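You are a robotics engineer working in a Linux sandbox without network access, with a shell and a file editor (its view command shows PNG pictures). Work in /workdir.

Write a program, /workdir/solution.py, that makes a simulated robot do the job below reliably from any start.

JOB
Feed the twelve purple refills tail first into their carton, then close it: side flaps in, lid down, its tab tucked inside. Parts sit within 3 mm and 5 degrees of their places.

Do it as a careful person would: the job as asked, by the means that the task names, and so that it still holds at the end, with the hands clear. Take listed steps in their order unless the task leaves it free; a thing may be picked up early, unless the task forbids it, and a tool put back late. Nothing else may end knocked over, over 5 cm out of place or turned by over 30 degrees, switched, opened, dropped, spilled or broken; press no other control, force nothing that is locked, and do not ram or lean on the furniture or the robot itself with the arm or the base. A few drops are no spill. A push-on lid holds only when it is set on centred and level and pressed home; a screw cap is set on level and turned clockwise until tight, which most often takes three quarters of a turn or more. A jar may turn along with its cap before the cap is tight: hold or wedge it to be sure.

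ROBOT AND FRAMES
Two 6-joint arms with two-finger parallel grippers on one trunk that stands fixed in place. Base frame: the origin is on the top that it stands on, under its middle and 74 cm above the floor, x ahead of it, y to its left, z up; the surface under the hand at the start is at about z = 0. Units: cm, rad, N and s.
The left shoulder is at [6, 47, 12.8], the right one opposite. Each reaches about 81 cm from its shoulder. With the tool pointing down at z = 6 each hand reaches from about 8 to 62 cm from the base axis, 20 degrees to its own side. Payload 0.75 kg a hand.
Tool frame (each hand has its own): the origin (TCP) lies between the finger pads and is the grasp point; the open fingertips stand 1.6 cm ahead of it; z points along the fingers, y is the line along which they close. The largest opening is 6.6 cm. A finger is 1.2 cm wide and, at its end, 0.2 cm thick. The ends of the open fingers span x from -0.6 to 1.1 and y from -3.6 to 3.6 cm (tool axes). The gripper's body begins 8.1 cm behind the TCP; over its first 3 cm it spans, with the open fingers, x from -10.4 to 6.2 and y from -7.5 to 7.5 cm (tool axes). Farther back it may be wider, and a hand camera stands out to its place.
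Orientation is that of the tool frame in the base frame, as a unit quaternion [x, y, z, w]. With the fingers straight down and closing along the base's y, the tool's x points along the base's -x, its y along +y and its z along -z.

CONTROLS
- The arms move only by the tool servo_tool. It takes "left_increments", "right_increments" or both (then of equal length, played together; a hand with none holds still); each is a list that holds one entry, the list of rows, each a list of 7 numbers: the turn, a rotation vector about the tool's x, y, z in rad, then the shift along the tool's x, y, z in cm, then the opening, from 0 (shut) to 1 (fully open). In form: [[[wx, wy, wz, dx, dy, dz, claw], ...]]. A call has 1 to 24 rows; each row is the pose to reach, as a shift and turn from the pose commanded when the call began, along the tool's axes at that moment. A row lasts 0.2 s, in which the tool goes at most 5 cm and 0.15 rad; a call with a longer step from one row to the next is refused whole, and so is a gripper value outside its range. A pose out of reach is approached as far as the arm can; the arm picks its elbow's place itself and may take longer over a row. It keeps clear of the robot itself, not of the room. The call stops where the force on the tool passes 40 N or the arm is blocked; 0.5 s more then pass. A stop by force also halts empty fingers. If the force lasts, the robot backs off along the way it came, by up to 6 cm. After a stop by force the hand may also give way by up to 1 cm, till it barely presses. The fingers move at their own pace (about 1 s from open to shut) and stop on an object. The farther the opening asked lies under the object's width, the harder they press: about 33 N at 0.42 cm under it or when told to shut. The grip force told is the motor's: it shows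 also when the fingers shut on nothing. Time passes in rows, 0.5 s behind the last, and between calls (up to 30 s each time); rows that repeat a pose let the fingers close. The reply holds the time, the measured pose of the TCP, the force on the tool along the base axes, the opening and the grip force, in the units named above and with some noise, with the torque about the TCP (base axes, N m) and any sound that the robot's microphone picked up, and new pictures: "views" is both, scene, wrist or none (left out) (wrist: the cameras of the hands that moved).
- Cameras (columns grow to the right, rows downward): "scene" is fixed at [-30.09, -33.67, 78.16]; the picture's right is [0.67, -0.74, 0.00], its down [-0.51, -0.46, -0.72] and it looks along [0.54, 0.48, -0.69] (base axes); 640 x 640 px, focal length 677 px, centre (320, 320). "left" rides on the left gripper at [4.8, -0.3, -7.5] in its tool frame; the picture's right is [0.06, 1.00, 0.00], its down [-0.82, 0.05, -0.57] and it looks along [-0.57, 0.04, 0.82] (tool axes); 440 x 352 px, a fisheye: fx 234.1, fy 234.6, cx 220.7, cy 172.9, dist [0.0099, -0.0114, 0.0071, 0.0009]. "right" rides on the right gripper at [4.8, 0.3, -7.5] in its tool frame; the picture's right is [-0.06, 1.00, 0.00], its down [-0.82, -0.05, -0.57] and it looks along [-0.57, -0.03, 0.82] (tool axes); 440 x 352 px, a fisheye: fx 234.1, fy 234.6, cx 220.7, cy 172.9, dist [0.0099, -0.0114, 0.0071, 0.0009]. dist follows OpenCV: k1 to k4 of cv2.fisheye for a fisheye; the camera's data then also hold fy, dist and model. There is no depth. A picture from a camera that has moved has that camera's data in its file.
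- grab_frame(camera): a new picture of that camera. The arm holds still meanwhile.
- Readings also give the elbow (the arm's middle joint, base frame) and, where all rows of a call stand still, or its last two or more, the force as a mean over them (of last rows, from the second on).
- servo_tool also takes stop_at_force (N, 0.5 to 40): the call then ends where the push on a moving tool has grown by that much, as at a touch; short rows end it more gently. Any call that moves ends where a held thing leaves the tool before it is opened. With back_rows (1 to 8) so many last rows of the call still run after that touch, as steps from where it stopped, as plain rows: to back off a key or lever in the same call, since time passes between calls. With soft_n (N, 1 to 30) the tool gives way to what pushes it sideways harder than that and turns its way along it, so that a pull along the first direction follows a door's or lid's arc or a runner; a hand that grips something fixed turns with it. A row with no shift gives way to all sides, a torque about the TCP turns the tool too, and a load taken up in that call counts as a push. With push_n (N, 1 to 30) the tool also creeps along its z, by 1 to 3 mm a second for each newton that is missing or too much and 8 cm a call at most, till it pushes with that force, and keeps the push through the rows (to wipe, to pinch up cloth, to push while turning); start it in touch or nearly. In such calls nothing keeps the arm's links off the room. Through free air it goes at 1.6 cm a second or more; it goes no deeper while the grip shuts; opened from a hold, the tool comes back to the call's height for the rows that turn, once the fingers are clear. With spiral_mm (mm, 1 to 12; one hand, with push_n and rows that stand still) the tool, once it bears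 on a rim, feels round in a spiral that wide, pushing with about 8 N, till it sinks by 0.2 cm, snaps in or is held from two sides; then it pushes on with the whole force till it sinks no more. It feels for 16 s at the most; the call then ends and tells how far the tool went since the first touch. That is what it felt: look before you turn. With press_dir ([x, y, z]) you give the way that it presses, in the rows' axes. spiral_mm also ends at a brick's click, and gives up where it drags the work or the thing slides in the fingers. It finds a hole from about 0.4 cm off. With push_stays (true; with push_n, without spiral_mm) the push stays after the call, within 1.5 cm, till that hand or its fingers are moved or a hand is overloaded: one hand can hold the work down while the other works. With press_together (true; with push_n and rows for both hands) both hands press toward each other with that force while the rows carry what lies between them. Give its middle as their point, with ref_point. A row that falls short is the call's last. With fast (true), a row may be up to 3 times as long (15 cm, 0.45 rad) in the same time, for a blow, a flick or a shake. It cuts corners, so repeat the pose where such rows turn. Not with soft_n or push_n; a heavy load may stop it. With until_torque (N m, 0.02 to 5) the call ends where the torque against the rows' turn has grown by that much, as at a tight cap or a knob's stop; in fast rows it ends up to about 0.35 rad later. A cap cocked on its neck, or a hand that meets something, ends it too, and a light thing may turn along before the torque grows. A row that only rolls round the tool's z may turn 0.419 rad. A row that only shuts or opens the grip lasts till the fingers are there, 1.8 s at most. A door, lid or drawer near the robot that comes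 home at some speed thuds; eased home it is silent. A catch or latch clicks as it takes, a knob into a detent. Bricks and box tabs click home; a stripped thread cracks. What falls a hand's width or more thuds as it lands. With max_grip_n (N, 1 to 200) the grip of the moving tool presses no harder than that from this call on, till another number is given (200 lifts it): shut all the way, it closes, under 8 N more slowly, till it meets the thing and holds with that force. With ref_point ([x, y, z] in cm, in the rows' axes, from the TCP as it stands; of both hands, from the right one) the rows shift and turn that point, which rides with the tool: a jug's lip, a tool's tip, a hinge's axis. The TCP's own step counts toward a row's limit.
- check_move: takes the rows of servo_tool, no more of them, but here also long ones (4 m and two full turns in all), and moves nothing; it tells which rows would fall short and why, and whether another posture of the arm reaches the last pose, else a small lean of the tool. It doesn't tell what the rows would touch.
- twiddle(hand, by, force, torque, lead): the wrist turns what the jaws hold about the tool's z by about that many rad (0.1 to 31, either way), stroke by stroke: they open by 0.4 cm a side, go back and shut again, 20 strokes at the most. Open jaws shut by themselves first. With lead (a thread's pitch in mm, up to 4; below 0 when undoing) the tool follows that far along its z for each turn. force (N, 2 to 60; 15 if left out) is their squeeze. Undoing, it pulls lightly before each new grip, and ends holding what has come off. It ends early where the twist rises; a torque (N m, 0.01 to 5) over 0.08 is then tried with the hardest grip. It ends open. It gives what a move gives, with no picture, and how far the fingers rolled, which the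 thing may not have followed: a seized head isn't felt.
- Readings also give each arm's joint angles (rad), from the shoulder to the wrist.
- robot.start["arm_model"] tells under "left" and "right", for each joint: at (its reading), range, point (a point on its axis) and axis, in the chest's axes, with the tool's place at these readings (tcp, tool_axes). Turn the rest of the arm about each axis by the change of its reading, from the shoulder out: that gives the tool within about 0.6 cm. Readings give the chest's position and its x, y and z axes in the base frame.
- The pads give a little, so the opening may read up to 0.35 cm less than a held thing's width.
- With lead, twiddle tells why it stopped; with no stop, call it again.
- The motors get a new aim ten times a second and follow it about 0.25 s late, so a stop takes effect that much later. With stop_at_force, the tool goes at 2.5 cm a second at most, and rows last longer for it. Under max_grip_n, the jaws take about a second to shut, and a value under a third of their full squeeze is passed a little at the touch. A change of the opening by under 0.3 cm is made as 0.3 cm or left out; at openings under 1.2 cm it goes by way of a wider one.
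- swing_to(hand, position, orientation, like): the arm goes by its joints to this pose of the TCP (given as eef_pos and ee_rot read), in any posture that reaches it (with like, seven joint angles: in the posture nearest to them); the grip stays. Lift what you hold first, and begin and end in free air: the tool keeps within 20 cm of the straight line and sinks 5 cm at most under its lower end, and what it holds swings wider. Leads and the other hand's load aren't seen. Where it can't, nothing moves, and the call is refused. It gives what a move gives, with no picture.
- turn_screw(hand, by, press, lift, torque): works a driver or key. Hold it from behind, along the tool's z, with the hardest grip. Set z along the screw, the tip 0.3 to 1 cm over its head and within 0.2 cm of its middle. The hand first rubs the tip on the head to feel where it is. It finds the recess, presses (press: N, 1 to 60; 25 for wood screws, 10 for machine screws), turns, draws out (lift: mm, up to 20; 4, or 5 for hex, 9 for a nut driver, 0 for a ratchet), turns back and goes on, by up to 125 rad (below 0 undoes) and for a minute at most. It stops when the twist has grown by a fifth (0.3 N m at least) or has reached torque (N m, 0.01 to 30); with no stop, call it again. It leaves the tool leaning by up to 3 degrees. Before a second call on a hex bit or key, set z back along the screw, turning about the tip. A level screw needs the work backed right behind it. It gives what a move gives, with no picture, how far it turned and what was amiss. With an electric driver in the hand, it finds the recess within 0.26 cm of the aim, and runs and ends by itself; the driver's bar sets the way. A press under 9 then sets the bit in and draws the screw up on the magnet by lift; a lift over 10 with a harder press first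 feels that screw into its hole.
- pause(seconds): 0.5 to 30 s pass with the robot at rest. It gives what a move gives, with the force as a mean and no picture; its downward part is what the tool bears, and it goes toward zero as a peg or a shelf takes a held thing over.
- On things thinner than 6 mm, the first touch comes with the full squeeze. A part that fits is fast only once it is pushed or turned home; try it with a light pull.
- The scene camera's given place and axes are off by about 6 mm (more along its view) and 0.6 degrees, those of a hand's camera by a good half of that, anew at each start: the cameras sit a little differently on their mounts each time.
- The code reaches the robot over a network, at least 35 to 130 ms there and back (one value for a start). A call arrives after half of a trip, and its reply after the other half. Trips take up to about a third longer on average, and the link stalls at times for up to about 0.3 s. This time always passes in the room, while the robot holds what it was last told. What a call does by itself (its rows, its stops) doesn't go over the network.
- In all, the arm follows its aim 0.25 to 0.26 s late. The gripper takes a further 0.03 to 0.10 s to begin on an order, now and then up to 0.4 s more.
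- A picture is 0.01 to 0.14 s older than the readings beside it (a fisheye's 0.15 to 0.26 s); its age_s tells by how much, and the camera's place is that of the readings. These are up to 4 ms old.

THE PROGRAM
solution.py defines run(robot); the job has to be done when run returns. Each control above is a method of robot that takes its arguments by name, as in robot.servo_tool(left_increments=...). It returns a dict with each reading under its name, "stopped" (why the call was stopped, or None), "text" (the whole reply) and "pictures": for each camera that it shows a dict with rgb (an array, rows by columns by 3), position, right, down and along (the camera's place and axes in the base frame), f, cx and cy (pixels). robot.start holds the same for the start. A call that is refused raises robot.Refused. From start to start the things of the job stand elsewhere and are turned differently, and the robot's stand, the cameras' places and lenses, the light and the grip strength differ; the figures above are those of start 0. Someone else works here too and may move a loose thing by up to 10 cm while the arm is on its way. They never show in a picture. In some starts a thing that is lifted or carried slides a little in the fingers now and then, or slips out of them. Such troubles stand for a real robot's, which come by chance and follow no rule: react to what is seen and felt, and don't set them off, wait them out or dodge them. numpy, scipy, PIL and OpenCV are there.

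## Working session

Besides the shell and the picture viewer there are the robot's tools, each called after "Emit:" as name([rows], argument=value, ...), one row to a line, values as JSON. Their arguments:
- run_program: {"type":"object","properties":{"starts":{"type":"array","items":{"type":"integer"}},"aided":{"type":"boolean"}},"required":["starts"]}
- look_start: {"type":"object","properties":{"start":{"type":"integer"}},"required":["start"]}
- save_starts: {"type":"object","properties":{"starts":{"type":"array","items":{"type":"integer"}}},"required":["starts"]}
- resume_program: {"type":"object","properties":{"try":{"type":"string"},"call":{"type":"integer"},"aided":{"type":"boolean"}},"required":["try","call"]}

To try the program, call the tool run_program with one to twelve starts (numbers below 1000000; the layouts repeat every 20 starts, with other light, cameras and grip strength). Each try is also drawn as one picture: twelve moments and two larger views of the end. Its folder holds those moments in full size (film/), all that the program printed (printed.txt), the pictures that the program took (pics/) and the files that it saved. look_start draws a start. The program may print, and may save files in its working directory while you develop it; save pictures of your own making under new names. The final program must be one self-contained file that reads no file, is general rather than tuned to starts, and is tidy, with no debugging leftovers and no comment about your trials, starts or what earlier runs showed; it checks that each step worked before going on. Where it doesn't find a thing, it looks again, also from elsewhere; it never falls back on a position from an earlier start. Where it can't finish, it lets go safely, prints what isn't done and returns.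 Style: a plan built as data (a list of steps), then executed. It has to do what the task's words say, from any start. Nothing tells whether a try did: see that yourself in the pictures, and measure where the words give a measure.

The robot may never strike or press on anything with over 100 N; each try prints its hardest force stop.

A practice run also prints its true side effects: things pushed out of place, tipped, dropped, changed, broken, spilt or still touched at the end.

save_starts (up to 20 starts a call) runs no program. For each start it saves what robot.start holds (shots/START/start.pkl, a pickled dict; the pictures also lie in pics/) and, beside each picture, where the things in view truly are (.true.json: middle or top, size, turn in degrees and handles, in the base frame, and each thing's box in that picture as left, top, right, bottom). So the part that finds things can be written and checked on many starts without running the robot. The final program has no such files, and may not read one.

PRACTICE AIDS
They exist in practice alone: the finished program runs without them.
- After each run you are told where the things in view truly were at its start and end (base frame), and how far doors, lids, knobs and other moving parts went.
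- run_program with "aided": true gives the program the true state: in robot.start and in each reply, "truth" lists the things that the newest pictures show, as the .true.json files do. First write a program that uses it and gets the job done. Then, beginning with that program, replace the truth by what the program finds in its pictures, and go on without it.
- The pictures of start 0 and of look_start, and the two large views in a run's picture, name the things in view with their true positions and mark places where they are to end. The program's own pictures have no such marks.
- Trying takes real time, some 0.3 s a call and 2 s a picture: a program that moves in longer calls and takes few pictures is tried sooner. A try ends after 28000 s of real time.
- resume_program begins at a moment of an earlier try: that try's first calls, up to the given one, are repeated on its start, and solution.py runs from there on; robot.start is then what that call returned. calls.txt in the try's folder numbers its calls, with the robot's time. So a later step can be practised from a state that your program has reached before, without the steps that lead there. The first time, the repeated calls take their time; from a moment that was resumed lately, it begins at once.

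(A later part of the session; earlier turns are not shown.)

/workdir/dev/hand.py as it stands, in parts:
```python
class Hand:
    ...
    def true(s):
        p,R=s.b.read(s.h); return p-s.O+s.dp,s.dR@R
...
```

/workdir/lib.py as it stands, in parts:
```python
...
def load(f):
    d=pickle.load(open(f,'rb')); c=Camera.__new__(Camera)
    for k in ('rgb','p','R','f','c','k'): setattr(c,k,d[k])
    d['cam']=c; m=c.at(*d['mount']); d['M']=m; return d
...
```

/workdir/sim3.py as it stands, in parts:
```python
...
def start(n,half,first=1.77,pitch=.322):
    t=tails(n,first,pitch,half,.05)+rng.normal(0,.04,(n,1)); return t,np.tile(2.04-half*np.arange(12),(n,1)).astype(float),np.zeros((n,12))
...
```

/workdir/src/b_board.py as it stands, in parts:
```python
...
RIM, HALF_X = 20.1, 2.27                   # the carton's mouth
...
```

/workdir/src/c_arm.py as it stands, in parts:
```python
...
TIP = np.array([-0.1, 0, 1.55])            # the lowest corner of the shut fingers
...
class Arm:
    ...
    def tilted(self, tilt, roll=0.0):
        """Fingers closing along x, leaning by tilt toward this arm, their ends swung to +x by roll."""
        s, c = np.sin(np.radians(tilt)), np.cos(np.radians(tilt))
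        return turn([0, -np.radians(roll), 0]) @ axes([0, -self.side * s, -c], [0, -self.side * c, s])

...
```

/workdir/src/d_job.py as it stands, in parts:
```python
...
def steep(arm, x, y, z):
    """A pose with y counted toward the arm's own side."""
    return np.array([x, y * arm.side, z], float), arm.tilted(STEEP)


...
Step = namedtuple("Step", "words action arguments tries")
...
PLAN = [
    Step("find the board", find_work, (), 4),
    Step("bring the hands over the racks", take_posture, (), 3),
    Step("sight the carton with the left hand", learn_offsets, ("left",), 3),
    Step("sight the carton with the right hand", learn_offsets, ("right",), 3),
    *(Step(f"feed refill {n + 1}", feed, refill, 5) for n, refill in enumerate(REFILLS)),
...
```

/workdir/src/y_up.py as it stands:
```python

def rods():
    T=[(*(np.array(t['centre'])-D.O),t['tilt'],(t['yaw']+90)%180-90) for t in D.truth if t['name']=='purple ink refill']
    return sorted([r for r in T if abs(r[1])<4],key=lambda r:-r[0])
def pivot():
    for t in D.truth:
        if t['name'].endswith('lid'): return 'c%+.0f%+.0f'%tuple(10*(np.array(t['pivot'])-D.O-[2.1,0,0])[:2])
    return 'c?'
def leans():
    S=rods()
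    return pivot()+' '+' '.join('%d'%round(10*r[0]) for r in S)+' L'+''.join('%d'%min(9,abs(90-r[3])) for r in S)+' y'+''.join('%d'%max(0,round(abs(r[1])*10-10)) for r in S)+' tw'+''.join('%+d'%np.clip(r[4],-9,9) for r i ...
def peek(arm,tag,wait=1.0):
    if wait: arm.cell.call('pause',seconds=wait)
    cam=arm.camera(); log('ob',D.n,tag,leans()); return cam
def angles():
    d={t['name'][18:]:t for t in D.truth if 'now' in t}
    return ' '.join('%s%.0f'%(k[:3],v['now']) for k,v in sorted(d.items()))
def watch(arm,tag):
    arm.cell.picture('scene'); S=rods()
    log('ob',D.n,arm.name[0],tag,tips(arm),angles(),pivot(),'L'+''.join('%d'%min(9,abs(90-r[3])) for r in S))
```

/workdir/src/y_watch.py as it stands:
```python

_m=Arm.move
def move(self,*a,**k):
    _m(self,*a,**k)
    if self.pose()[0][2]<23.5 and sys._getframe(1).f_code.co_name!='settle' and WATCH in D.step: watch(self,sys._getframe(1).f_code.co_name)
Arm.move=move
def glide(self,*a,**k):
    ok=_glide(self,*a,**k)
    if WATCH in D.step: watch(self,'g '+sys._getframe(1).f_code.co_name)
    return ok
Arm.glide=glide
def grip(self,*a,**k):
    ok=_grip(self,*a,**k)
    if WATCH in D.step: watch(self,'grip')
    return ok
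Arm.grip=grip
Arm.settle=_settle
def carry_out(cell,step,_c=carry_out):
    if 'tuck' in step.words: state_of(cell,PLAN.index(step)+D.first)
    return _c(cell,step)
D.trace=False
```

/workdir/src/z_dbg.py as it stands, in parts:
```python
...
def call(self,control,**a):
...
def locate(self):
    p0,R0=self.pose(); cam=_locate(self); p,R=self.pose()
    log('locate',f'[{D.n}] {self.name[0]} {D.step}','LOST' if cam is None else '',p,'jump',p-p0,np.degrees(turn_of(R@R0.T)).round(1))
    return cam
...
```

```bash
cd /workdir && cat src/z_dbg.py; cat st.sh; cat vw.py; ls runs | tail -22
```

```text
# ---- development hooks
import pickle,sys,zlib,base64
np.set_printoptions(precision=2,suppress=True,linewidth=170)
class D: n=0; truth=None; O=None; cell=None; step=''; S=None; first=0; last=99; keep=False; trace=True
def log(name,*a): print(*a,file=open(name+'.txt','a'))
_call=Cell.call
def call(self,control,**a):
    r=_call(self,control,**a); D.n+=1; D.cell=self
    if D.O is None and self.robot.start.get('truth'):
        for t in self.robot.start['truth']:
            if t['name'].endswith('lid'): D.O=np.array([18.8,t['pivot'][1],0])
    if r.get('truth') and control=='grab_frame': D.truth=r['truth']
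    if r.get('stopped') and not ('tuck' in D.step and 'held thing' in r['stopped']): print(f'[{D.n}] STOP',D.step,r['stopped'][:70])
    extra=[l for l in r.get('text','').split('\n') if not l.startswith(('clock','left_','right_','chest','left joints','right joints'))]
    if extra and control!='grab_frame': log('extra',D.n,D.step,extra)
    return r
Cell.call=call
def keep(arm,cam,tag):
    pickle.dump(dict(rgb=cam.rgb,p=cam.p,R=cam.R,f=cam.f,c=cam.c,k=cam.k,arm=arm.name,pose=arm.pose(),mount=(arm.mount.p,arm.mount.R),truth=D.truth,O=D.O,slots=list(arm.cell.slots)),open(f'{D.n:04d}_{arm.name[0]}_{tag}.pkl','wb'))
_locate=Arm.locate
def locate(self):
    p0,R0=self.pose(); cam=_locate(self); p,R=self.pose()
    log('locate',f'[{D.n}] {self.name[0]} {D.step}','LOST' if cam is None else '',p,'jump',p-p0,np.degrees(turn_of(R@R0.T)).round(1))
    return cam
Arm.locate=locate
_above=view_from_above
def view_from_above(arm):
    cam=_above(arm); keep(arm,cam,'top'); log('close',D.n,'TOP %.1f'%lid_angle(cam),flap_shows(cam,1),flap_shows(cam,-1),parts()); return cam
def tips(a):
    p,R=a.pose(); c=R[:,1]*np.sign(R[0,1]); w=a.width()
    return 'F%s B%s w%.2f %.0fN'%((p+R@TIP-c*w/2)[[0,2]]-[0,RIM],(p+R@TIP+c*w/2)[[0,2]]-[0,RIM],w,a.cell.state[a.name+'_gripper_force']) if w>.3 else 'T%s'%((p+R@TIP)-[0,0,RIM])
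def parts():
    if not D.truth: return ''
    d={t['name'][18:]:t for t in D.truth if 'now' in t}
    return ' '.join('%s %g'%(k[:3],v['now']) for k,v in sorted(d.items()))+(' %s'%(np.array(d['lid']['pivot'])-D.O).round(1)[:2] if 'lid' in d else '')
def inside():
    if not D.truth: return ''
    T=[(*(t['centre']-D.O),t['tilt']) for t in D.truth if 'refill' in t['name'] and 'carton' not in t['name'] and abs(t['centre'][1]-D.O[1])<4 and 'board' not in t['name']]
    return ' '.join('(%.1f %.1f|%g%s)'%(t[0],t[1],t[3],' HIGH%.1f'%t[2] if t[2]>10.7 else '') for t in sorted(T,key=lambda t:(t[1]>0,-t[0])))
_glide=Arm.glide
def glide(self,*a,**k):
    ok=_glide(self,*a,**k)
    if D.trace and D.O is not None: self.cell.picture('scene')
    log('close',D.n,self.name[0],sys._getframe(1).f_code.co_name,tips(self),parts()); return ok
Arm.glide=glide
_grip=Arm.grip
def grip(self,*a,**k):
    ok=_grip(self,*a,**k)
    if 'tuck' in D.step and sys._getframe(1).f_code.co_name=='sink_tab':
        if D.trace and D.O is not None: self.cell.picture('scene')
        log('close',D.n,self.name[0],'loosen',tips(self),parts())
    return ok
Arm.grip=grip
_settle=Arm.settle
def settle(self,*a,**k):
    _settle(self,*a,**k)
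    if 'tuck' in D.step and sys._getframe(1).f_code.co_name in('hold_lid','pinch_tab') and self.pose()[0][2]<23.5:
        if D.trace and D.O is not None: self.cell.picture('scene')
        log('close',D.n,self.name[0],'settled',tips(self),parts(),'est %.1f'%lid_under(self.cell.arms['right']))
Arm.settle=settle
_swing_of=swing_of
def swing_of(*a):
    r=_swing_of(*a); log('log',D.n,'swing',r if r is None else round(np.degrees(r),1)); return r
def held(load,tag):
    if not D.truth: return
    tail,up=load.where(); mid=tail+9*up
    T=[(np.array(t['centre'])-D.O,t['tilt']) for t in D.truth if t['name']=='purple ink refill']
    c,tilt=min(T,key=lambda t:np.linalg.norm(t[0]-mid))
    log('held',D.n,D.step,load.arm.name[0],tag,c-mid,tilt,'w %.2f %.0fN'%(load.arm.width(),load.arm.cell.state[load.arm.name+'_gripper_force']))
_inspect=Load.inspect
def inspect(self,view):
    held(self,'mouth'); return _inspect(self,view)
Load.inspect=inspect
_creep=Arm.creep
def creep(self,*a):
    if self.load: held(self.load,'low')
    return _creep(self,*a)
Arm.creep=creep
def state_of(cell,number):
    cam=lambda c:{k:v for k,v in c.__dict__.items() if k!='rgb'}
    d=dict(cell=dict({k:v for k,v in cell.__dict__.items() if k not in('robot','state','arms')},view=cam(cell.view)),O=D.O,n=D.n,number=number,arms={h:dict({k:v for k,v in a.__dict__.items() if k not in('cell','mount','offsets','given','brightest')},
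        mount=cam(a.mount),offsets=(a.offsets.seen,a.offsets.firmness,a.offsets.pull)) for h,a in cell.arms.items()})
    print('STATE',D.n,repr(base64.b85encode(zlib.compress(pickle.dumps(d)))),file=open(f'state_{number}_{D.n}.txt','w'))
def restore(robot,S):
    S=pickle.loads(zlib.decompress(base64.b85decode(S)))
    def cam(d): m=Camera.__new__(Camera); m.__dict__.update(d); m.rgb=np.zeros((352,440,3),np.uint8); return m
    cell=Cell.__new__(Cell); cell.robot=robot; cell.state=dict(robot.start); cell.__dict__.update(S['cell']); cell.view=cam(cell.view); cell.arms={}
    if 'left_eef_pos' not in robot.start: cell.state.update(robot.pause(seconds=.5))
    D.n=S['n']; D.O=S['O']; D.first=S['number']
    for h,s in S['arms'].items():
        a=Arm.__new__(Arm); a.cell=cell; s=dict(s); a.mount=cam(s.pop('mount')); a.offsets=o=Offsets(); o.seen,o.firmness,o.pull=s.pop('offsets'); a.__dict__.update(s); cell.arms[h]=a
        firm=block_diag(*o.firmness); inv=np.linalg.inv(np.eye(len(firm))+firm@o.kernel(o.seen,o.seen)); o.weights,o.gain=inv@np.concatenate(o.pull),inv@firm
    return cell
_carry=carry_out
def carry_out(cell,step):
    number=PLAN.index(step)+D.first; D.step=step.words
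    if number in (4,): state_of(cell,number)
    ok=_carry(cell,step)
    if 4<=number: log('log',D.n,step.words,inside())
    return ok
_run=run
def run(robot):
    global Cell
    if D.S:
        cell=restore(robot,D.S); Cell=lambda robot:cell; del PLAN[:D.first]
    _run(robot); print(parts())
_enter=enter
def enter(load,x,y):
    _move=Arm.move; zs=[]
    def move(self,*a,**k): _move(self,*a,**k); zs.append(round(load.where()[0][2],1))
    Arm.move=move
    try: _enter(load,x,y)
    finally: Arm.move=_move; log('carry',D.step,load.arm.name[0],*zs)
#!/bin/sh
# st.sh run stepnumber -> src/s_state.py ; prints the call number
f=$(ls /workdir/runs/$1/state_$2_*.txt); echo $f
sed 's/^STATE [0-9]* /D.S=/' $f > /workdir/src/s_state.py
import sys,pickle,numpy as np,cv2
sys.path.insert(0,'.')
import final_v2 as F
def cam(d):
    c=F.Camera.__new__(F.Camera); c.rgb,c.p,c.R,c.f,c.c,c.k=d['rgb'],d['p'],d['R'],d['f'],d['c'],d['k']; return c
def ortho(c,z=19.5,s=60):
    X,Y=np.meshgrid(np.arange(3,-3,-1/s),np.arange(3.2,-3.2,-1/s),indexing='ij')
    uv=c.project(np.stack([X,Y,X*0+z],-1)).astype(np.float32)
    return cv2.remap(c.rgb,uv[...,0],uv[...,1],cv2.INTER_CUBIC)
if __name__=='__main__':
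    ims=[]
    for f in sys.argv[1:]:
        d=pickle.load(open(f,'rb')); c=cam(d); o=ortho(c); print(f,c.p.round(2))
        o=(255*(o/255.)**.6).astype(np.uint8)
        ims.append(o)
    while len(ims)%3 and len(ims)>3: ims.append(ims[0]*0)
    out=np.vstack([np.hstack(ims[i:i+3]) for i in range(0,len(ims),3)])
    cv2.imwrite('v.png',out[...,::-1])
118_start5174
118_start5196
119_start1021
119_start1384
120_start1021
121_start1021
122_start1021
123_start1021
124_start1021
125_start1021
126_start1021
127_start1021
128_start1021
129_start1021
130_start1021
131_start1021
132_start1021
133_start1021
134_start1021
135_start1021
136_start1021
137_start1021
```

```bash
cd /workdir && cp final_v2.py solution.py && python3 - <<'E'
import json,glob
f=sorted(glob.glob('shots/0/pics/*scene*.true.json')+glob.glob('shots/0/*scene*.true.json'))
print(f)
T=json.load(open(f[0]))
T=T if isinstance(T,list) else T.get('things',T)
seen=set()
for t in T:
    if t['name'] in seen: continue
    seen.add(t['name']); print(t)
E
head -30 sim3.py; sed -n 1,30p src/b_board.py
```

```text
['shots/0/pics/000_scene.true.json']
{'name': 'purple ink refill', 'centre': [14.8, 14.0, 10.3], 'size': [18.0, 2.7, 0.4], 'yaw': 180.0, 'tilt': 90, 'foot_top_z': [1.3, 19.3], 'box': [277, 294, 295, 374]}
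{'name': 'purple ink carton tuck tab', 'centre': [23.4, 0.5, 24.1], 'handles': [[23.6, 0.5, 24.6]], 'moves': 'turns', 'axis': [0.0, -1.0, 0.0], 'pivot': [23.2, 0.5, 23.5], 'now': 12.0, 'shut_open': [100.0, 0.0], 'box': [393, 271, 430, 298]}
{'name': 'purple ink carton lid', 'centre': [22.0, 0.5, 21.7], 'handles': [[23.1, 0.5, 23.3]], 'moves': 'turns', 'axis': [0.0, 1.0, 0.0], 'pivot': [20.9, 0.5, 20.1], 'now': 122.0, 'shut_open': [0.0, 150.0], 'box': [379, 279, 428, 330]}
{'name': 'purple ink carton right flap', 'centre': [19.0, -2.7, 21.0], 'handles': [[18.8, -3.1, 21.7]], 'moves': 'turns', 'axis': [1.0, 0.0, 0.0], 'pivot': [18.8, -2.2, 20.1], 'now': 118.0, 'shut_open': [0.0, 140.0]}
{'name': 'purple ink carton left flap', 'centre': [19.0, 3.6, 21.1], 'handles': [[18.8, 3.9, 21.7]], 'moves': 'turns', 'axis': [-1.0, 0.0, 0.0], 'pivot': [18.8, 3.2, 20.1], 'now': 112.0, 'shut_open': [0.0, 140.0], 'box': [358, 296, 380, 325]}
import numpy as np,sys
from sim2 import tails,rng,G,H,L
AL=np.radians(1.25); LIFT=np.radians(.3)
def project(h,half,wall):
    off=half*np.arange(12); g=h+off
    c=np.concatenate([np.zeros((len(g),1)),np.cumsum(g,1)],1)
    i,j=np.arange(12)[:,None],np.arange(12)[None,:]
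    M=np.where(j>=i,(c[:,None,1:]-c[:,:-1,None])/np.maximum(j-i+1,1),-9)
    A=np.maximum.accumulate(M[:,:,::-1],2)[:,:,::-1]; A=np.where(j>=i,A,9).min(1)
    return np.clip(A,-wall+off[-1],wall)-off
def play(h,v,t,half,tc,phi,base,dt=.005,wall=2.04):
    # phi: tilt in cm at head height (steps,n); base: slide
    pa=np.diff(phi,2,axis=0,prepend=phi[:1],append=phi[-1:])/dt**2; ba=np.diff(base,2,axis=0,prepend=base[:1],append=base[-1:])/dt**2
    for k in range(len(phi)):
        th=(h-t)/H; a=G*H*(th-AL*np.clip((th+2*tc*v/H)/LIFT,-1,1))+(G*phi[k]-pa[k]-1.5*H/L*ba[k])[:,None]
        v=v+a*dt; n=project(h+v*dt,half,wall); v=(n-h)/dt; h=n
    return h,v
def pulse(a,speed,dwell,T,dt=.005):
    s=np.arange(0,T,dt)[:,None]-.02; up=abs(a)/speed
    return np.sign(a)*np.clip(np.minimum(s,2*up+dwell-s)*speed,0,abs(a))
def ramp(a,speed,T,dt=.005):
    s=np.arange(0,T,dt)[:,None]-.02
    return np.sign(a)*np.clip(s*speed,0,abs(a))
def start(n,half,first=1.77,pitch=.322):
    t=tails(n,first,pitch,half,.05)+rng.normal(0,.04,(n,1)); return t,np.tile(2.04-half*np.arange(12),(n,1)).astype(float),np.zeros((n,12))
def ok(h,t): return abs(h-t).max(1)<.15
if __name__=='__main__':
    n=30; mode=sys.argv[1]; half=float(sys.argv[2]); tc=float(sys.argv[3])
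    if mode=='slide': P=[(a,s) for a in (.15,.22,.3) for s in (1.5,3,6)]
    else: P=[(a,s,d) for a in (.15,.22,.3,.38) for s,d in ((3,0),(3,.15),(3,.4),(1.5,0))]

# ---------------------------------------------------------------- the work board

RIM, HALF_X = 20.1, 2.27                   # the carton's mouth
LID, TAB = 4.1, 1.3                        # lengths from the creases
LENGTH = 18.0                              # of a refill
RACK, SLOT_FOOT = 6.02, 1.3                # a rack's top, and the floor of its slots
SLOTS = [(x, side * y) for y in (22.5, 18.0, 13.5) for x in (-4.0, 4.0) for side in (1, -1)]

# The mat, the carton's holder and the four racks, as pairs of opposite corners.
BLOCKS = np.array([((-8.37, -26.86, 0.829), (8.37, 26.86, 0.83)),
                   ((-3.83, -4.22, 0.83), (3.83, 4.22, 6.97))]
                  + [((x - 1.62, y - 7.21, 0.83), (x + 1.62, y + 7.21, RACK))
                     for x in (-4, 4) for y in (-18, 18)])
CARTON = [((-2.5, -2.85, 6), (2.5, 2.85, 20.2)), ((-2.1, -3.7, 20), (2.3, 3.7, 22)),
          ((2, -2.8, 20), (3.4, 2.8, 22.5)), ((3, -2.8, 21.5), (5.3, 2.8, 25))]
EDGE_NOISE = 1.5                           # px, allowing for errors that neighbours share
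EDGE_BIAS = 0.48                           # px by which wood bleeds into the mat


def block_edges(step):
    """Points along all edges of the blocks, their directions and their blocks' numbers."""
    rows = []
    for i, (low, high) in enumerate(BLOCKS):
        for a in range(3):
            u, v = (a + 1) % 3, (a + 2) % 3
            n = max(1, int((high[a] - low[a]) / step))
            for pu in (low[u], high[u]):
                for pv in (low[v], high[v]):
                    part = np.zeros((n, 7))
```

View /workdir/start0/pics/000_scene.png

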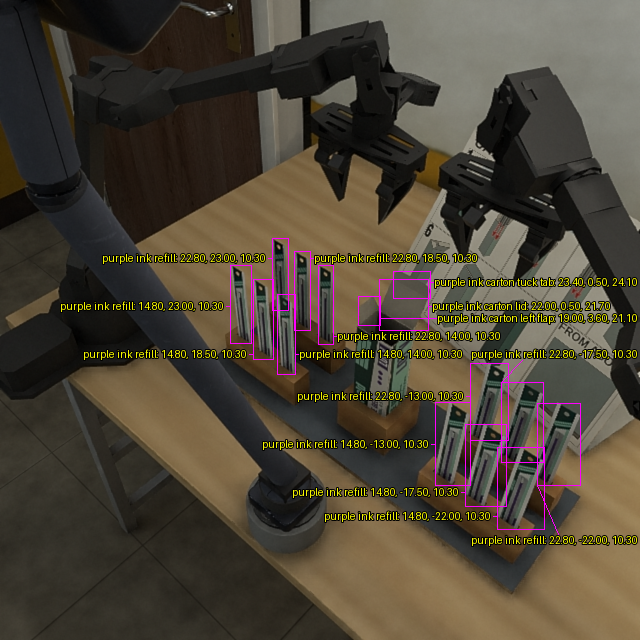

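```bash
cd /workdir && ls runs/133_start1021 | head -20; for r in 130 133 137; do echo "== $r"; cut -c1-170 runs/${r}_start1021/ob.txt | head -60; done
```

```text
calls.txt
film
film.png
locate.txt
log.txt
nudge.txt
ob.txt
pics
printed.txt
solution.py
state_20_504.txt
== 130
440 rest c-1+1 18 16 11 8 5 1 -2 -5 -8 -11 -16 -19 L000000000000 y322123222322 tw-4+1-5+1-1+2+0-3-1-5-5-6
442 rest c-1+1 18 16 11 8 5 1 -2 -5 -8 -11 -16 -19 L000000000000 y322123222322 tw-4+1-5+1-1+2+0-3-1-5-5-6
444 rest c-1+1 18 16 11 8 5 1 -2 -5 -8 -11 -16 -19 L000000000000 y322123222322 tw-4+1-5+1-1+2+0-3-1-5-5-6
450 r fold_flap F[-2.9   1.49] B[3.57 2.55] w6.57 0N lef113 lid125 rig118 tuc12 c-1+1 L000000000000
453 r fold_flap T[-0.84 -5.05  0.74] lef113 lid125 rig118 tuc12 c-1+1 L000000000000
459 r fold_flap T[-0.8  -2.34  1.17] lef113 lid125 rig71 tuc12 c-1+1 L000000000000
461 r fold_flap T[-0.97 -1.45  0.66] lef113 lid125 rig26 tuc12 c-1+1 L000000000000
472 l fold_flap F[-0.87  0.66] B[5.48 2.31] w6.60 0N lef113 lid125 rig9 tuc12 c-1+1 L000000000000
478 l fold_flap F[-0.68  1.02] B[5.67 2.66] w6.60 0N lef68 lid125 rig6 tuc12 c-1+0 L000000000000
480 l fold_flap F[-0.53  0.64] B[5.83 2.29] w6.60 0N lef20 lid125 rig5 tuc12 c-1+1 L00000000000
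486 l g lower_lid F[-0.44  0.75] B[3.34 2.05] w4.03 0N lef24 lid101 rig2 tuc12 c-1+1 L00000000000
488 l g lower_lid F[-0.73  0.59] B[2.15 1.78] w3.16 0N lef15 lid78 rig2 tuc12 c-1+1 L00000000000
490 l g lower_lid F[-0.86  0.55] B[1.06 1.36] w2.11 0N lef13 lid48 rig0 tuc12 c-2+1 L00000000000
492 r lower_lid T[-1.11 -2.5   1.35] lef12 lid47 rig12 tuc12 c-2+1 L000000000000
494 r lower_lid T[-0.8  -4.99  1.62] lef12 lid47 rig12 tuc12 c-2+1 L000000000000
501 r g meet_lid T[ 0.32 -1.25  2.31] lef11 lid43 rig11 tuc12 c-2+1 L11111111111
503 l lower_lid F[-1.04  0.85] B[1.51 1.9 ] w2.79 0N lef11 lid43 rig11 tuc12 c-2+1 L11111111111
505 l lower_lid F[-1.13  1.39] B[1.42 2.44] w2.79 0N lef10 lid42 rig10 tuc12 c-3+1 L11111111111
507 r g lower_lid T[-0.53 -1.26  1.46] lef5 lid22 rig5 tuc12 c-1+1 L00000000
509 r g press_lid T[-1.06 -1.19  0.3 ] lef2 lid1 rig2 tuc12 c-1+0 L0000000
511 r g press_lid T[-1.07 -1.26  2.91] lef9 lid37 rig9 tuc12 c-1+1 L0000000000
== 133
452 r down T[-0.94 -1.49  0.84] lef113 lid125 rig31 tuc12 c-1+1 L000000000000
455 r trim T[-0.88 -1.35  0.17] lef113 lid125 rig3 tuc12 c-1+1 L000000000000
469 l down F[-0.63  0.91] B[5.72 2.59] w6.60 0N lef38 lid125 rig3 tuc12 c-1-4 L00000000000
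472 l trim F[-0.59  0.59] B[5.76 2.24] w6.60 0N lef17 lid125 rig6 tuc12 c-1+1 L00000000000
474 l draw F[-0.48  0.5 ] B[3.26 1.9 ] w4.03 0N lef12 lid99 rig7 tuc13 c-1+1 L00000000000
476 l draw F[-0.73  0.42] B[2.03 1.78] w3.13 0N lef6 lid73 rig7 tuc13 c-1+1 L000000000000
478 l draw F[-0.85  0.51] B[1.02 1.69] w2.26 0N lef6 lid50 rig7 tuc13 c-2+1 L000000000000
482 l pin F[-0.79  0.35] B[1.09 1.52] w2.26 0N lef-0 lid49 rig7 tuc13 c-1+1 L00000000000
484 r unpin T[-0.89 -1.23  0.38] lef-0 lid50 rig10 tuc13 c-1+1 L00000000000
492 r over T[-0.55 -1.23  3.51] lef-0 lid47 rig12 tuc13 c-2+0 L0000000
495 r on T[-0.74 -0.89  2.32] lef-0 lid30 rig7 tuc13 c-1+1 L0000
497 l unpin F[-0.96  0.36] B[0.89 1.51] w2.23 0N lef-0 lid32 rig7 tuc13 c-2+1 L11111
500 l off F[-1.26  1.4 ] B[1.09 2.9 ] w2.85 0N lef7 lid31 rig7 tuc13 c-0-1 L5444331
503 r on T[-0.46 -0.66  1.35] lef4 lid18 rig4 tuc13 c-0-1 L4331
== 137
452 r down T[-0.89 -1.42  0.94] lef113 lid125 rig36 tuc12 c-1+1 L000000000000
455 r trim T[-0.91 -1.16  0.16] lef113 lid125 rig-0 tuc12 c-1+0 L000000000000
470 l down F[-0.54  0.94] B[5.82 2.58] w6.60 0N lef33 lid125 rig-0 tuc12 c-1+0 L000000000
473 l trim F[-0.47  0.53] B[5.9  2.15] w6.60 0N lef17 lid125 rig-0 tuc12 c-1+0 L0000000000
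475 l draw 116 F[-0.66  0.52] B[3.13 1.78] w4.03 0N lef15 lid99 rig-0 tuc12 c-1+0 L0000000000
477 l draw 83 F[-0.75  0.41] B[2.08 1.72] w3.16 0N lef8 lid76 rig-0 tuc12 c-1+0 L0000000000
479 l draw 58 F[-0.83  0.36] B[1.4  1.54] w2.57 0N lef3 lid59 rig-0 tuc12 c-2+0 L0000000000
481 l draw 43 F[-0.74  0.48] B[0.97 1.41] w1.98 1N lef8 lid47 rig-0 tuc12 c-2+1 L0000000000
484 r unpin T[-1.02 -1.25  0.6 ] lef8 lid48 rig13 tuc12 c-3+2 L11111111111
486 r out T[-1.07 -4.98  1.64] lef7 lid44 rig11 tuc12 c-3+1 L6665554432
491 r over T[-0.44 -1.65  3.33] lef6 lid43 rig11 tuc12 c-3+1 L66554432
494 r on T[-0.49 -1.53  2.48] lef7 lid36 rig9 tuc12 c-1+1 L5444331
496 l unpin F[-1.12  0.71] B[0.56 1.63] w1.95 0N lef9 lid38 rig9 tuc12 c-2+1 L5544332
498 l off F[-1.13  1.62] B[0.56 2.52] w1.95 0N lef9 lid37 rig9 tuc12 c-1+0 L5443321
501 r on 20 T[-0.39 -1.33  1.21] lef4 lid19 rig4 tuc12 c-1+0 L3321
```

```bash
cd /workdir && diff <(sed -n '/^WATCH=/,$p' runs/133_start1021/solution.py) src/e91.py | grep '^<' | cut -c1-200; grep -l "tuc" runs/1[01]*/close.txt 2>/dev/null | wc -l; for f in $(grep -l tuc runs/1[01]*/close.txt | tail -30); do n=$(grep -c TOP $f); [ $n -gt 2 ] && echo $f $n; done | tail -5; cut -c1-150 runs/131_start1021/ob.txt | sed -n '1,60p' | tail -38
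```

```text
<     for x, opening, twist in ((-0.6, 4.0, 22), (-0.7, 3.1, 28), (-0.9, 2.3, 34)):
<         left.glide(flat(left, x, 1.4, 0.45, opening, twist), opening); watch(left,'draw')
<     left.relax(); left.trim(None,-.05,-1,tries=1); left.relax(); watch(left,'pin')
<     right.trim(None,.7,tries=1); watch(right,'unpin')
<     right.move(flat(right, -0.9, 2.8, 0.9),flat(right, -0.9, 5, 1.5), speed=0.5)
<     right.move(flat(right, 0.5, 4.5, 4.0),flat(right, 0.2, 1.4, 4.0),speed=1); right.relax(); right.locate()
<     right.trim(-.4,3.6,within=.15); watch(right,'over')
<     right.trim(None,2.3,tries=1); right.relax(); watch(right,'on')
<     left.trim(None,.6,-1,tries=1); watch(left,'unpin')
<     left.move(flat(left, -0.9, 3, 0.8, 2.8, 34), opening=2.8, speed=0.5)
<     left.move(flat(left, -1.2, 5.5, 1.2, 2.8, 34), speed=1); watch(left,'off')
<     right.trim(None,1.3,tries=1); right.relax(); watch(right,'on')
< PLAN[17:]=[Step("fold in the right flap", fold_flap, ("right", -0.9, 0.0, 10, 0), 1),
6
runs/115_start1021/close.txt 4
runs/115_start1384/close.txt 16
523 r g sink_tab T[-0.61 -1.1   0.74] lid10 tuc100 c-1+0 L
525 l g sink_tab F[-2.61  1.57] B[2.61 0.39] w5.36 0N lid8 tuc98 c-3+0 L
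528 r g press_lid T[-0.83 -0.95  0.53] lef2 lid8 tuc98 c-4+0 L
530 r g press_lid T[-1.09 -0.84  0.58] lef2 lid8 tuc98 c-6+1 L
532 r g press_lid T[-0.99 -0.81  0.55] lef2 lid7 tuc98 c-5+1 L
534 r g press_lid T[-1.25 -1.29  2.37] lef3 lid8 tuc98 c-0+1 L
540 r grip F[-3.57  6.67] B[3.03 6.65] w6.60 0N lef3 lid8 tuc98 c-0+1 L
543 l grip F[-3.24  5.43] B[3.33 5.45] w6.57 0N lef3 lid8 tuc98 c-0+1 L
557 r g meet_lid T[ 0.16 -1.26  2.33] lef3 lid8 rig3 tuc98 c-0+1 L
559 r g hold_lid T[-0.74 -1.24  1.57] lef3 lid8 rig3 tuc98 c-0+1 L
562 r g press_lid T[-1.06 -1.18  0.58] lef3 lid8 tuc98 c-5+0 L
564 r g press_lid T[-1.04 -1.07  0.59] lef2 lid8 tuc97 c-6+1 L
566 r g press_lid T[-1.09 -1.01  0.59] lef2 lid8 tuc96 c-6+1 L
568 r g press_lid T[-1.21 -1.44  2.87] lef3 lid8 tuc97 c-0+1 L
574 r grip F[-3.64  6.7 ] B[2.96 6.68] w6.60 0N lef3 lid8 tuc97 c-0+1 L
577 l grip F[-3.25  5.48] B[3.32 5.51] w6.57 0N lef3 lid8 tuc97 c-0+1 L
589 r g meet_lid T[ 0.11 -1.07  2.46] lef3 lid8 rig3 tuc97 c-0+1 L
591 r g hold_lid T[-0.78 -1.07  1.72] lef3 lid8 rig3 tuc97 c-0+1 L
597 r g press_lid T[-0.76 -1.11  0.58] lef3 lid8 tuc97 c-5+0 L
599 r g press_lid T[-0.87 -0.98  0.6 ] lef2 lid8 tuc96 c-6+1 L
601 r g press_lid T[-0.88 -0.94  0.6 ] lef2 lid8 tuc95 c-6+1 L
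603 r g press_lid T[-1.01 -1.35  2.93] lef3 lid8 tuc96 c-0+1 L
609 r grip F[-3.47  6.74] B[3.13 6.73] w6.60 0N lef3 lid8 tuc96 c-0+1 L
612 l grip F[-3.26  5.37] B[3.31 5.43] w6.57 0N lef3 lid8 tuc96 c-0+1 L
626 r g meet_lid T[ 0.28 -1.25  2.21] lef3 lid8 rig3 tuc96 c-0+1 L
628 r g hold_lid T[-0.57 -1.25  1.46] lef3 lid8 rig3 tuc96 c-0+1 L
633 r g press_lid T[-0.85 -1.17  0.61] lef3 lid8 tuc95 c-1+1 L
635 r g press_lid T[-1.06 -1.09  0.56] lef2 lid8 tuc94 c-6+1 L
637 r g press_lid T[-1.03 -0.95  0.61] lef2 lid7 tuc93 c-5+2 L
639 r g press_lid T[-1.09 -1.32  2.93] lef3 lid8 tuc94 c-0+1 L
645 r grip F[-3.54  6.62] B[3.06 6.63] w6.60 0N lef3 lid8 tuc94 c-0+1 L
648 l grip F[-3.35  5.28] B[3.22 5.31] w6.57 0N lef3 lid8 tuc94 c-0+1 L
661 r g meet_lid T[ 0.23 -1.18  2.59] lef3 lid8 rig3 tuc94 c-0+1 L
663 r g hold_lid T[-0.72 -1.18  1.69] lef3 lid8 rig3 tuc94 c-0+1 L
667 r g press_lid T[-1.07 -1.02  0.62] lef2 lid8 tuc93 c-6+1 L
669 r g press_lid T[-1.11 -0.91  0.59] lef2 lid7 tuc91 c-6+2 L
671 r g press_lid T[-1.13 -0.87  0.59] lef2 lid7 tuc89 c-6+2 L
673 r g press_lid T[-1.29 -1.29  2.8 ] lid0 tuc83 c-0+1 L
```

```bash
cd /workdir && cut -c1-150 runs/131_start1021/ob.txt | sed -n '1,23p' | tail -12; echo; grep -E "TOP|settled|pinch" runs/115_start1384/close.txt | cut -c1-150 | head -32
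```

```text
528 r g press_lid T[-0.83 -0.95  0.53] lef2 lid8 tuc98 c-4+0 L
530 r g press_lid T[-1.09 -0.84  0.58] lef2 lid8 tuc98 c-6+1 L
532 r g press_lid T[-0.99 -0.81  0.55] lef2 lid7 tuc98 c-5+1 L
534 r g press_lid T[-1.25 -1.29  2.37] lef3 lid8 tuc98 c-0+1 L
540 r grip F[-3.57  6.67] B[3.03 6.65] w6.60 0N lef3 lid8 tuc98 c-0+1 L
543 l grip F[-3.24  5.43] B[3.33 5.45] w6.57 0N lef3 lid8 tuc98 c-0+1 L
557 r g meet_lid T[ 0.16 -1.26  2.33] lef3 lid8 rig3 tuc98 c-0+1 L
559 r g hold_lid T[-0.74 -1.24  1.57] lef3 lid8 rig3 tuc98 c-0+1 L
562 r g press_lid T[-1.06 -1.18  0.58] lef3 lid8 tuc98 c-5+0 L
564 r g press_lid T[-1.04 -1.07  0.59] lef2 lid8 tuc97 c-6+1 L
566 r g press_lid T[-1.09 -1.01  0.59] lef2 lid8 tuc96 c-6+1 L
568 r g press_lid T[-1.21 -1.44  2.87] lef3 lid8 tuc97 c-0+1 L

486 TOP 44.3 False False lef 12.7 lid 47.7 rig 12.7 tuc 12.8 [2.1 0. ] -0.4/4 -0.9/3 -1.4/2 | 1.0/5 0.4/5 -0.1/4 -0.6/3 -1.1/2
505 r settled T[-0.71 -1.25  1.47] lid 19.7 rig 4.6 tuc 12.8 [2.1 0. ]  |  est 18.8
516 l settled F[-3.78  0.93] B[ 2.59 -0.83] w6.61 0N lid 19.9 rig 4.7 tuc 12.8 [2.1 0. ]  |  est 18.9
518 l pinch_tab F[-3.38  0.78] B[ 2.28 -0.78] w5.87 5N lid 22.2 rig 5.1 tuc 21 [1.9 0. ]  | 
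520 l pinch_tab F[-2.37  0.63] B[ 1.97 -0.36] w4.45 8N lid 28.5 rig 6.6 tuc 100 [1.6 0.1] -1.2/4 -1.7/3 | -1.4/4
524 l pinch_tab F[-2.04  0.62] B[ 2.27 -0.22] w4.39 7N lid 25 rig 5.7 tuc 100 [1.9 0.1] -1.6/2 | 
545 TOP 5.8 False False lid 7.7 rig 2.6 tuc 91.7 [2.1 0.1]  | 
551 TOP 8.8 False False lid 7.7 rig 2.6 tuc 91.7 [2.1 0.1]  | 
569 r settled T[-0.79 -1.22  1.38] lid 7.7 tuc 91.7 [2.1 0.1]  |  est 16.9
581 TOP 4.8 False False lid 7.7 tuc 91.3 [2.1 0.1]  | 
587 TOP 6.8 False False lid 7.7 tuc 91.3 [2.1 0.1]  | 
605 r settled T[-0.81 -1.15  1.65] lid 7.7 tuc 91.3 [2.1 0.1]  |  est 20.9
617 TOP 9.7 False False lid 7.7 tuc 91 [2.1 0.1]  | 
623 TOP 9.6 False False lid 7.7 tuc 91 [2.1 0.1]  | 
641 r settled T[-0.71 -1.22  1.27] lid 7.7 tuc 91 [2.1 0.1]  |  est 15.6
653 TOP 7.8 False False lid 7.7 tuc 90.9 [2.1 0.1]  | 
659 TOP 9.6 False False lid 7.7 tuc 90.9 [2.1 0.1]  | 
677 r settled T[-0.74 -1.16  1.47] lid 7.7 tuc 90.9 [2.1 0.1]  |  est 18.7
689 TOP 8.7 False False lid 7.7 tuc 90.8 [2.1 0.1]  | 
695 TOP 9.6 False False lid 7.7 tuc 90.8 [2.1 0.1]  | 
711 r settled T[-0.92 -1.23  1.42] lid 7.7 tuc 90.8 [2.1 0.1]  |  est 17.1
723 TOP 9.8 False False lid 7.7 tuc 90.7 [2.1 0.1]  | 
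729 TOP 8.7 False False lid 7.7 tuc 90.7 [2.1 0.1]  | 
746 r settled T[-0.63 -1.21  1.4 ] lid 7.7 tuc 90.7 [2.1 0.1]  |  est 18.0
758 TOP 6.8 False False lid 7.7 tuc 90.7 [2.1 0.1]  | 
764 TOP 6.8 False False lid 7.7 tuc 90.7 [2.1 0.1]  | 
781 r settled T[-0.71 -1.14  1.54] lid 7.7 tuc 90.7 [2.1 0.1]  |  est 19.8
793 TOP 6.9 False False lid 7.7 tuc 90.6 [2.1 0.1]  | 
```

```bash
cd /workdir && cat > src/e92.py <<'E'
WATCH='nothing'
def nail(arm,x,h,tilt=40,y=0,roll=0):
    R=arm.tilted(tilt,roll)
    return np.array([x,y*arm.side,RIM+h])-R@TIP,R
def on_lid(L,r,off=.3):
    L=np.radians(L); return 2.1-r*np.cos(L)+off*np.sin(L),.1+r*np.sin(L)+off*np.cos(L)
def probe(cell,attempt):
    left,right=cell.arms.values()
    right.move(steep(right,0,8,28),opening=5); right.locate()
    right.move(nail(right,6,6,y=2),opening=0); right.move(nail(right,6,2.6),speed=1); right.locate(); watch(right,'behind')
    for L in (110,90,70):
        right.move(nail(right,*on_lid(L,3.0,.5)),speed=.3); watch(right,'r3 %d'%L)
    right.move(nail(right,5.5,3),speed=.3); watch(right,'back')
    right.move(nail(right,4.5,1.5,55),speed=.5)
    for L in (90,70,55):
        right.move(nail(right,*on_lid(L,1.5,.35),55),speed=.2); watch(right,'r1.5 %d'%L)
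    right.move(nail(right,3.5,2.5),speed=.3); watch(right,'back')
    for L in (70,50,30,10,3):
        right.move(nail(right,*on_lid(L,2.8,.25)),speed=.3); watch(right,'r3 %d'%L)
    left.move(steep(left,-3,8,26),opening=5); left.locate()
    left.move(nail(left,-3,2,55),opening=0); left.locate()
    for x,h in ((-3,.5),(-2.9,-.2),(-2.7,-.7),(-3.6,-.7),(-4.5,0)):
        left.move(nail(left,x,h,55),speed=.2); watch(left,'tab')
    right.move(nail(right,*on_lid(60,2.8,.25)),speed=.3); watch(right,'free')
    cell.call('pause',seconds=5); watch(right,'later')
    for L in (30,21): right.move(nail(right,*on_lid(L,2.6,.25)),speed=.3); watch(right,'hold %d'%L)
    for x,h in ((-4,.4),(-3.2,.4),(-2.9,.3),(-2.6,.2),(-2.3,.2),(-3.5,.4)):
        left.move(nail(left,x,h,55),speed=.15); watch(left,'tab2')
PLAN[17:]=[Step('probe',probe,(),1)]
E
./mk.sh a_geo.py b_board.py c_arm.py d_job.py z_dbg.py y_up.py y_watch.py y_fine.py s_state.py e92.py; python3 -c "import solution"
```

```text
(no output)
```

Emit:
resume_program(try="128_start1021", call=437, aided=true)

```text
start 1021: the program ran to its end; ended at 641 s after 67 calls; force stops 0; side effects: dozen lid is still touched; dozen tuck is still touched; picture: runs/138_start1021/film.png
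truly, at the start (base frame, cm): purple ink refill middle [14.8, 14.0, 10.3], turned 180.0 degrees; purple ink refill middle [22.8, 14.0, 10.3], turned 180.0 degrees; purple ink refill middle [14.8, 18.5, 10.3], turned 180.0 degrees; purple ink refill middle [22.8, 18.5, 10.3], turned 180.0 degrees; purple ink refill middle [14.8, 23.0, 10.3], turned 180.0 degrees; purple ink refill middle [22.8, 23.0, 10.3], turned 180.0 degrees; purple ink refill middle [14.8, -13.0, 10.3], turned 180.0 degrees; purple ink refill middle [22.8, -13.0, 10.3], turned 180.0 degrees; purple ink refill middle [14.8, -17.5, 10.3], turned 180.0 degrees; purple ink refill middle [22.8, -17.5, 10.3], turned 180.0 degrees; purple ink refill middle [14.8, -22.0, 10.3], turned 180.0 degrees; purple ink refill middle [22.8, -22.0, 10.3], turned 180.0 degrees; purple ink carton tuck tab middle [23.4, 0.5, 24.1], turned to 12.0 degrees (shut 100.0, open 0.0); purple ink carton lid middle [22.0, 0.5, 21.7], turned to 122.0 degrees (shut 0.0, open 150.0); purple ink carton left flap middle [19.0, 3.6, 21.1], turned to 112.0 degrees (shut 0.0, open 140.0); purple ink carton right flap middle [19.0, -2.7, 21.0], turned to 118.0 degrees (shut 0.0, open 140.0)
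truly, at the end (base frame, cm): purple ink refill middle [18.3, -0.8, 10.6], turned 179.0 degrees; purple ink carton tuck tab middle [17.4, 0.5, 22.3], turned to -0.0 degrees (shut 100.0, open 0.0); purple ink carton lid middle [20.0, 0.5, 21.1], turned to 22.2 degrees (shut 0.0, open 150.0); purple ink carton right flap middle [19.8, -2.7, 21.1], turned to 118.4 degrees (shut 0.0, open 140.0); purple ink carton left flap middle [19.8, 3.6, 21.1], turned to 117.7 degrees (shut 0.0, open 140.0); purple ink refill carton middle [19.1, 0.5, 10.8], turned -90.0 degrees; refill packing board middle [18.8, 0.5, 3.5], turned -90.0 degrees; refill carton leaflet middle [42.3, -3.3, 13.3], turned -80.0 degrees
truly, parts that move: purple ink carton tuck tab turns from 100 (shut) to 0 (open) degrees: 12 at the start, -0 to 18.1 on the way, -0 at the end; purple ink carton lid turns from 0 (shut) to 150 (open) degrees: 122 at the start, -0 to 125.4 on the way, 22.2 at the end; purple ink carton left flap turns from 0 (shut) to 140 (open) degrees: 112 at the start, 112 to 140.1 on the way, 117.7 at the end; purple ink carton right flap turns from 0 (shut) to 140 (open) degrees: 118 at the start, 118 to 118.4 on the way, 118.4 at the end
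Done: twelve refills are in the carton, and it is closed.
lef 117.7 lid 22.2 tuc -0 [2.9 0. ]
```

```bash
cd /workdir && cut -c1-130 runs/138_start1021/ob.txt
```

```text
443 r behind T[ 6.19 -0.01  2.97] lef113 lid124 rig118 tuc13 c-1+1 L000000000000
445 r r3 110 T[3.51 0.06 2.55] lef113 lid88 rig118 tuc14 c-1+1 L000000000000
447 r r3 90 T[ 2.78 -0.11  2.98] lef113 lid82 rig118 tuc14 c-1+1 L000000000000
449 r r3 70 T[1.55 0.11 3.22] lef113 lid69 rig118 tuc14 c-1+1 L000000000000
451 r back T[ 5.2  -0.04  2.96] lef113 lid87 rig118 tuc14 c-1+1 L000000000000
454 r r1.5 90 T[ 2.66 -0.2   1.65] lef113 lid68 rig118 tuc14 c-2+1 L000000000000
456 r r1.5 70 T[ 1.97 -0.05  1.58] lef113 lid52 rig118 tuc14 c-2+1 L000000000000
458 r r1.5 55 T[1.41 0.1  1.61] lef113 lid44 rig118 tuc14 c-1+1 L000000000000
460 r back T[ 3.43 -0.2   2.26] lef113 lid68 rig118 tuc14 c-1+1 L000000000000
462 r r3 70 T[1.55 0.22 2.89] lef113 lid67 rig118 tuc14 c-1+1 L000000000000
464 r r3 50 T[ 0.38 -0.11  2.36] lef113 lid48 rig118 tuc14 c-1+1 L000000000000
466 r r3 30 T[-0.09  0.1   1.87] lef113 lid34 rig118 tuc14 c-1+1 L000000000000
468 r r3 10 T[-0.66 -0.04  0.82] lef113 lid11 rig118 tuc14 c-1+1 L000000000000
470 r r3 3 T[-0.78 -0.03  0.67] lef113 lid7 rig118 tuc14 c-1+1 L000000000000
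476 l tab T[-2.97  0.03  0.51] lef126 lid4 tuc14 c-1+1 L00000000
478 l tab T[-2.99 -0.03  0.03] lef140 lid1 tuc14 c-1+0 L00000000
480 l tab T[-2.82 -0.18  0.06] lef140 lid2 tuc14 c+1-1 L11111111
482 l tab T[-2.96 -0.15  0.  ] lef140 lid1 tuc14 c-1+1 L00000000
484 l tab T[-3.71  0.37 -0.07] lef140 lid-0 rig118 tuc17 c-8+5 L76665443
486 r free T[ 0.93 -0.06  2.62] lef140 lid0 rig118 tuc17 c-9+5 L77665543
488 r later T[ 1.   -0.01  2.7 ] lef140 lid0 rig118 tuc17 c-9+5 L77665543
490 r hold 30 T[0.25 0.   1.62] lef140 lid0 rig118 tuc17 c-9+6 L77665543
492 r hold 21 T[-0.37  0.03  1.38] lef140 lid0 rig118 tuc17 c-9+6 L77665543
494 l tab2 T[-4.05 -0.06 -0.16] lef140 lid0 rig118 tuc17 c-8+4 L76655443
496 l tab2 T[-4.49  0.14 -0.3 ] lef118 lid22 rig118 tuc18 c-0+0 L12334455
498 l tab2 T[-3.42 -0.17 -0.07] lef118 lid18 tuc4 c+6-2 L45566778
500 l tab2 T[-3.27  0.   -0.09] lef118 lid17 tuc-0 c+7-1 L45566788
502 l tab2 T[-3.09 -0.13  0.15] lef118 lid19 tuc-0 c+8-2 L45667788
504 l tab2 T[-2.98 -0.01  0.42] lef118 lid22 tuc-0 c+8+0 L45667788
```

```bash
cd /workdir && python3 - <<'E'
import json,glob,pickle
for s in range(20):
    T=json.load(open(f'shots/{s}/pics/000_scene.true.json')); T=T if isinstance(T,list) else T.get('things',T)
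    print([t['now'] for t in T if 'now' in t],end=' ')
st=pickle.load(open('shots/0/start.pkl','rb')); print(st['arm_model']['left']['range'])
E
grep -h -i -E "click|sound|heard" runs/13[01]*/extra.txt runs/11[2-7]*/extra.txt | cut -c1-200 | sed 's/^[0-9]* //' | sort | uniq -c | sort -rn | head -8; grep -n -A22 "^def lid_angle" src/b_board.py; grep -n -A16 "^def flap_shows" src/b_board.py
```

```text
[12.0, 122.0, 118.0, 112.0] [12.0, 122.0, 112.0, 118.0] [12.0, 122.0, 112.0, 118.0] [12.0, 118.0, 122.0, 112.0] [12.0, 112.0, 122.0, 118.0] [12.0, 112.0, 122.0, 118.0] [12.0, 122.0, 118.0, 112.0] [12.0, 122.0, 112.0] [12.0, 122.0, 112.0, 118.0] [12.0, 118.0, 122.0, 112.0] [12.0, 118.0, 122.0, 112.0] [12.0, 112.0, 118.0, 122.0] [12.0, 122.0, 112.0, 118.0] [12.0, 112.0, 122.0, 118.0] [12.0, 118.0, 122.0, 112.0] [12.0, 118.0, 122.0, 112.0] [12.0, 112.0, 122.0, 118.0] [12.0, 112.0, 122.0, 118.0] [12.0, 112.0, 122.0, 118.0] [12.0, 112.0, 118.0, 122.0] [[-3.05433, 3.05433], [-1.81514, 1.22173], [0.0, 0.0], [0.03491, 3.10669], [-3.05433, 3.05433], [-1.8326, 2.19911], [-3.05433, 3.05433]]
175:def lid_angle(camera):
176-    """How far the lid stands open, in degrees. Seen from above, a raised lid widens from its hinge."""
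177-    if patch(camera, (-1, 1.5), (-2, 1)).mean() < 1.7:
178-        return 90.0
179-    x = np.arange(-1.5, 2.1, 0.06)
180-    start, slope = (a.reshape(-1, 1) for a in np.meshgrid(np.arange(1.3, 3.2, 0.02), np.arange(-0.1, 0.6, 0.005)))
181-    y = start + slope * (HALF_X - x)
182-    width = widening = 0
183-    for side in (1, -1):
184-        inner, outer = (np.sqrt(colours(camera, at_rim(x, side * (y + gap)))) for gap in (-0.06, 0.06))
185-        best = np.linalg.norm((outer - inner).mean(1), axis=-1).argmax()
186-        width, widening = width + start[best, 0], widening + slope[best, 0]
187-    return np.degrees(np.arctan2(widening * (camera.p[2] - RIM), width + widening * (HALF_X - camera.p[0])))
188-
189-
190-def flap_shows(camera, side):
191-    """Whether, seen from above, plain card lies beside the mouth where the bluish mat should show."""
192-    red, _, blue = patch(camera, (0.6, 1.4), (3.25 * side, 3.5 * side))
193-    return red > 1.14 * blue
190:def flap_shows(camera, side):
191-    """Whether, seen from above, plain card lies beside the mouth where the bluish mat should show."""
192-    red, _, blue = patch(camera, (0.6, 1.4), (3.25 * side, 3.5 * side))
193-    return red > 1.14 * blue
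```

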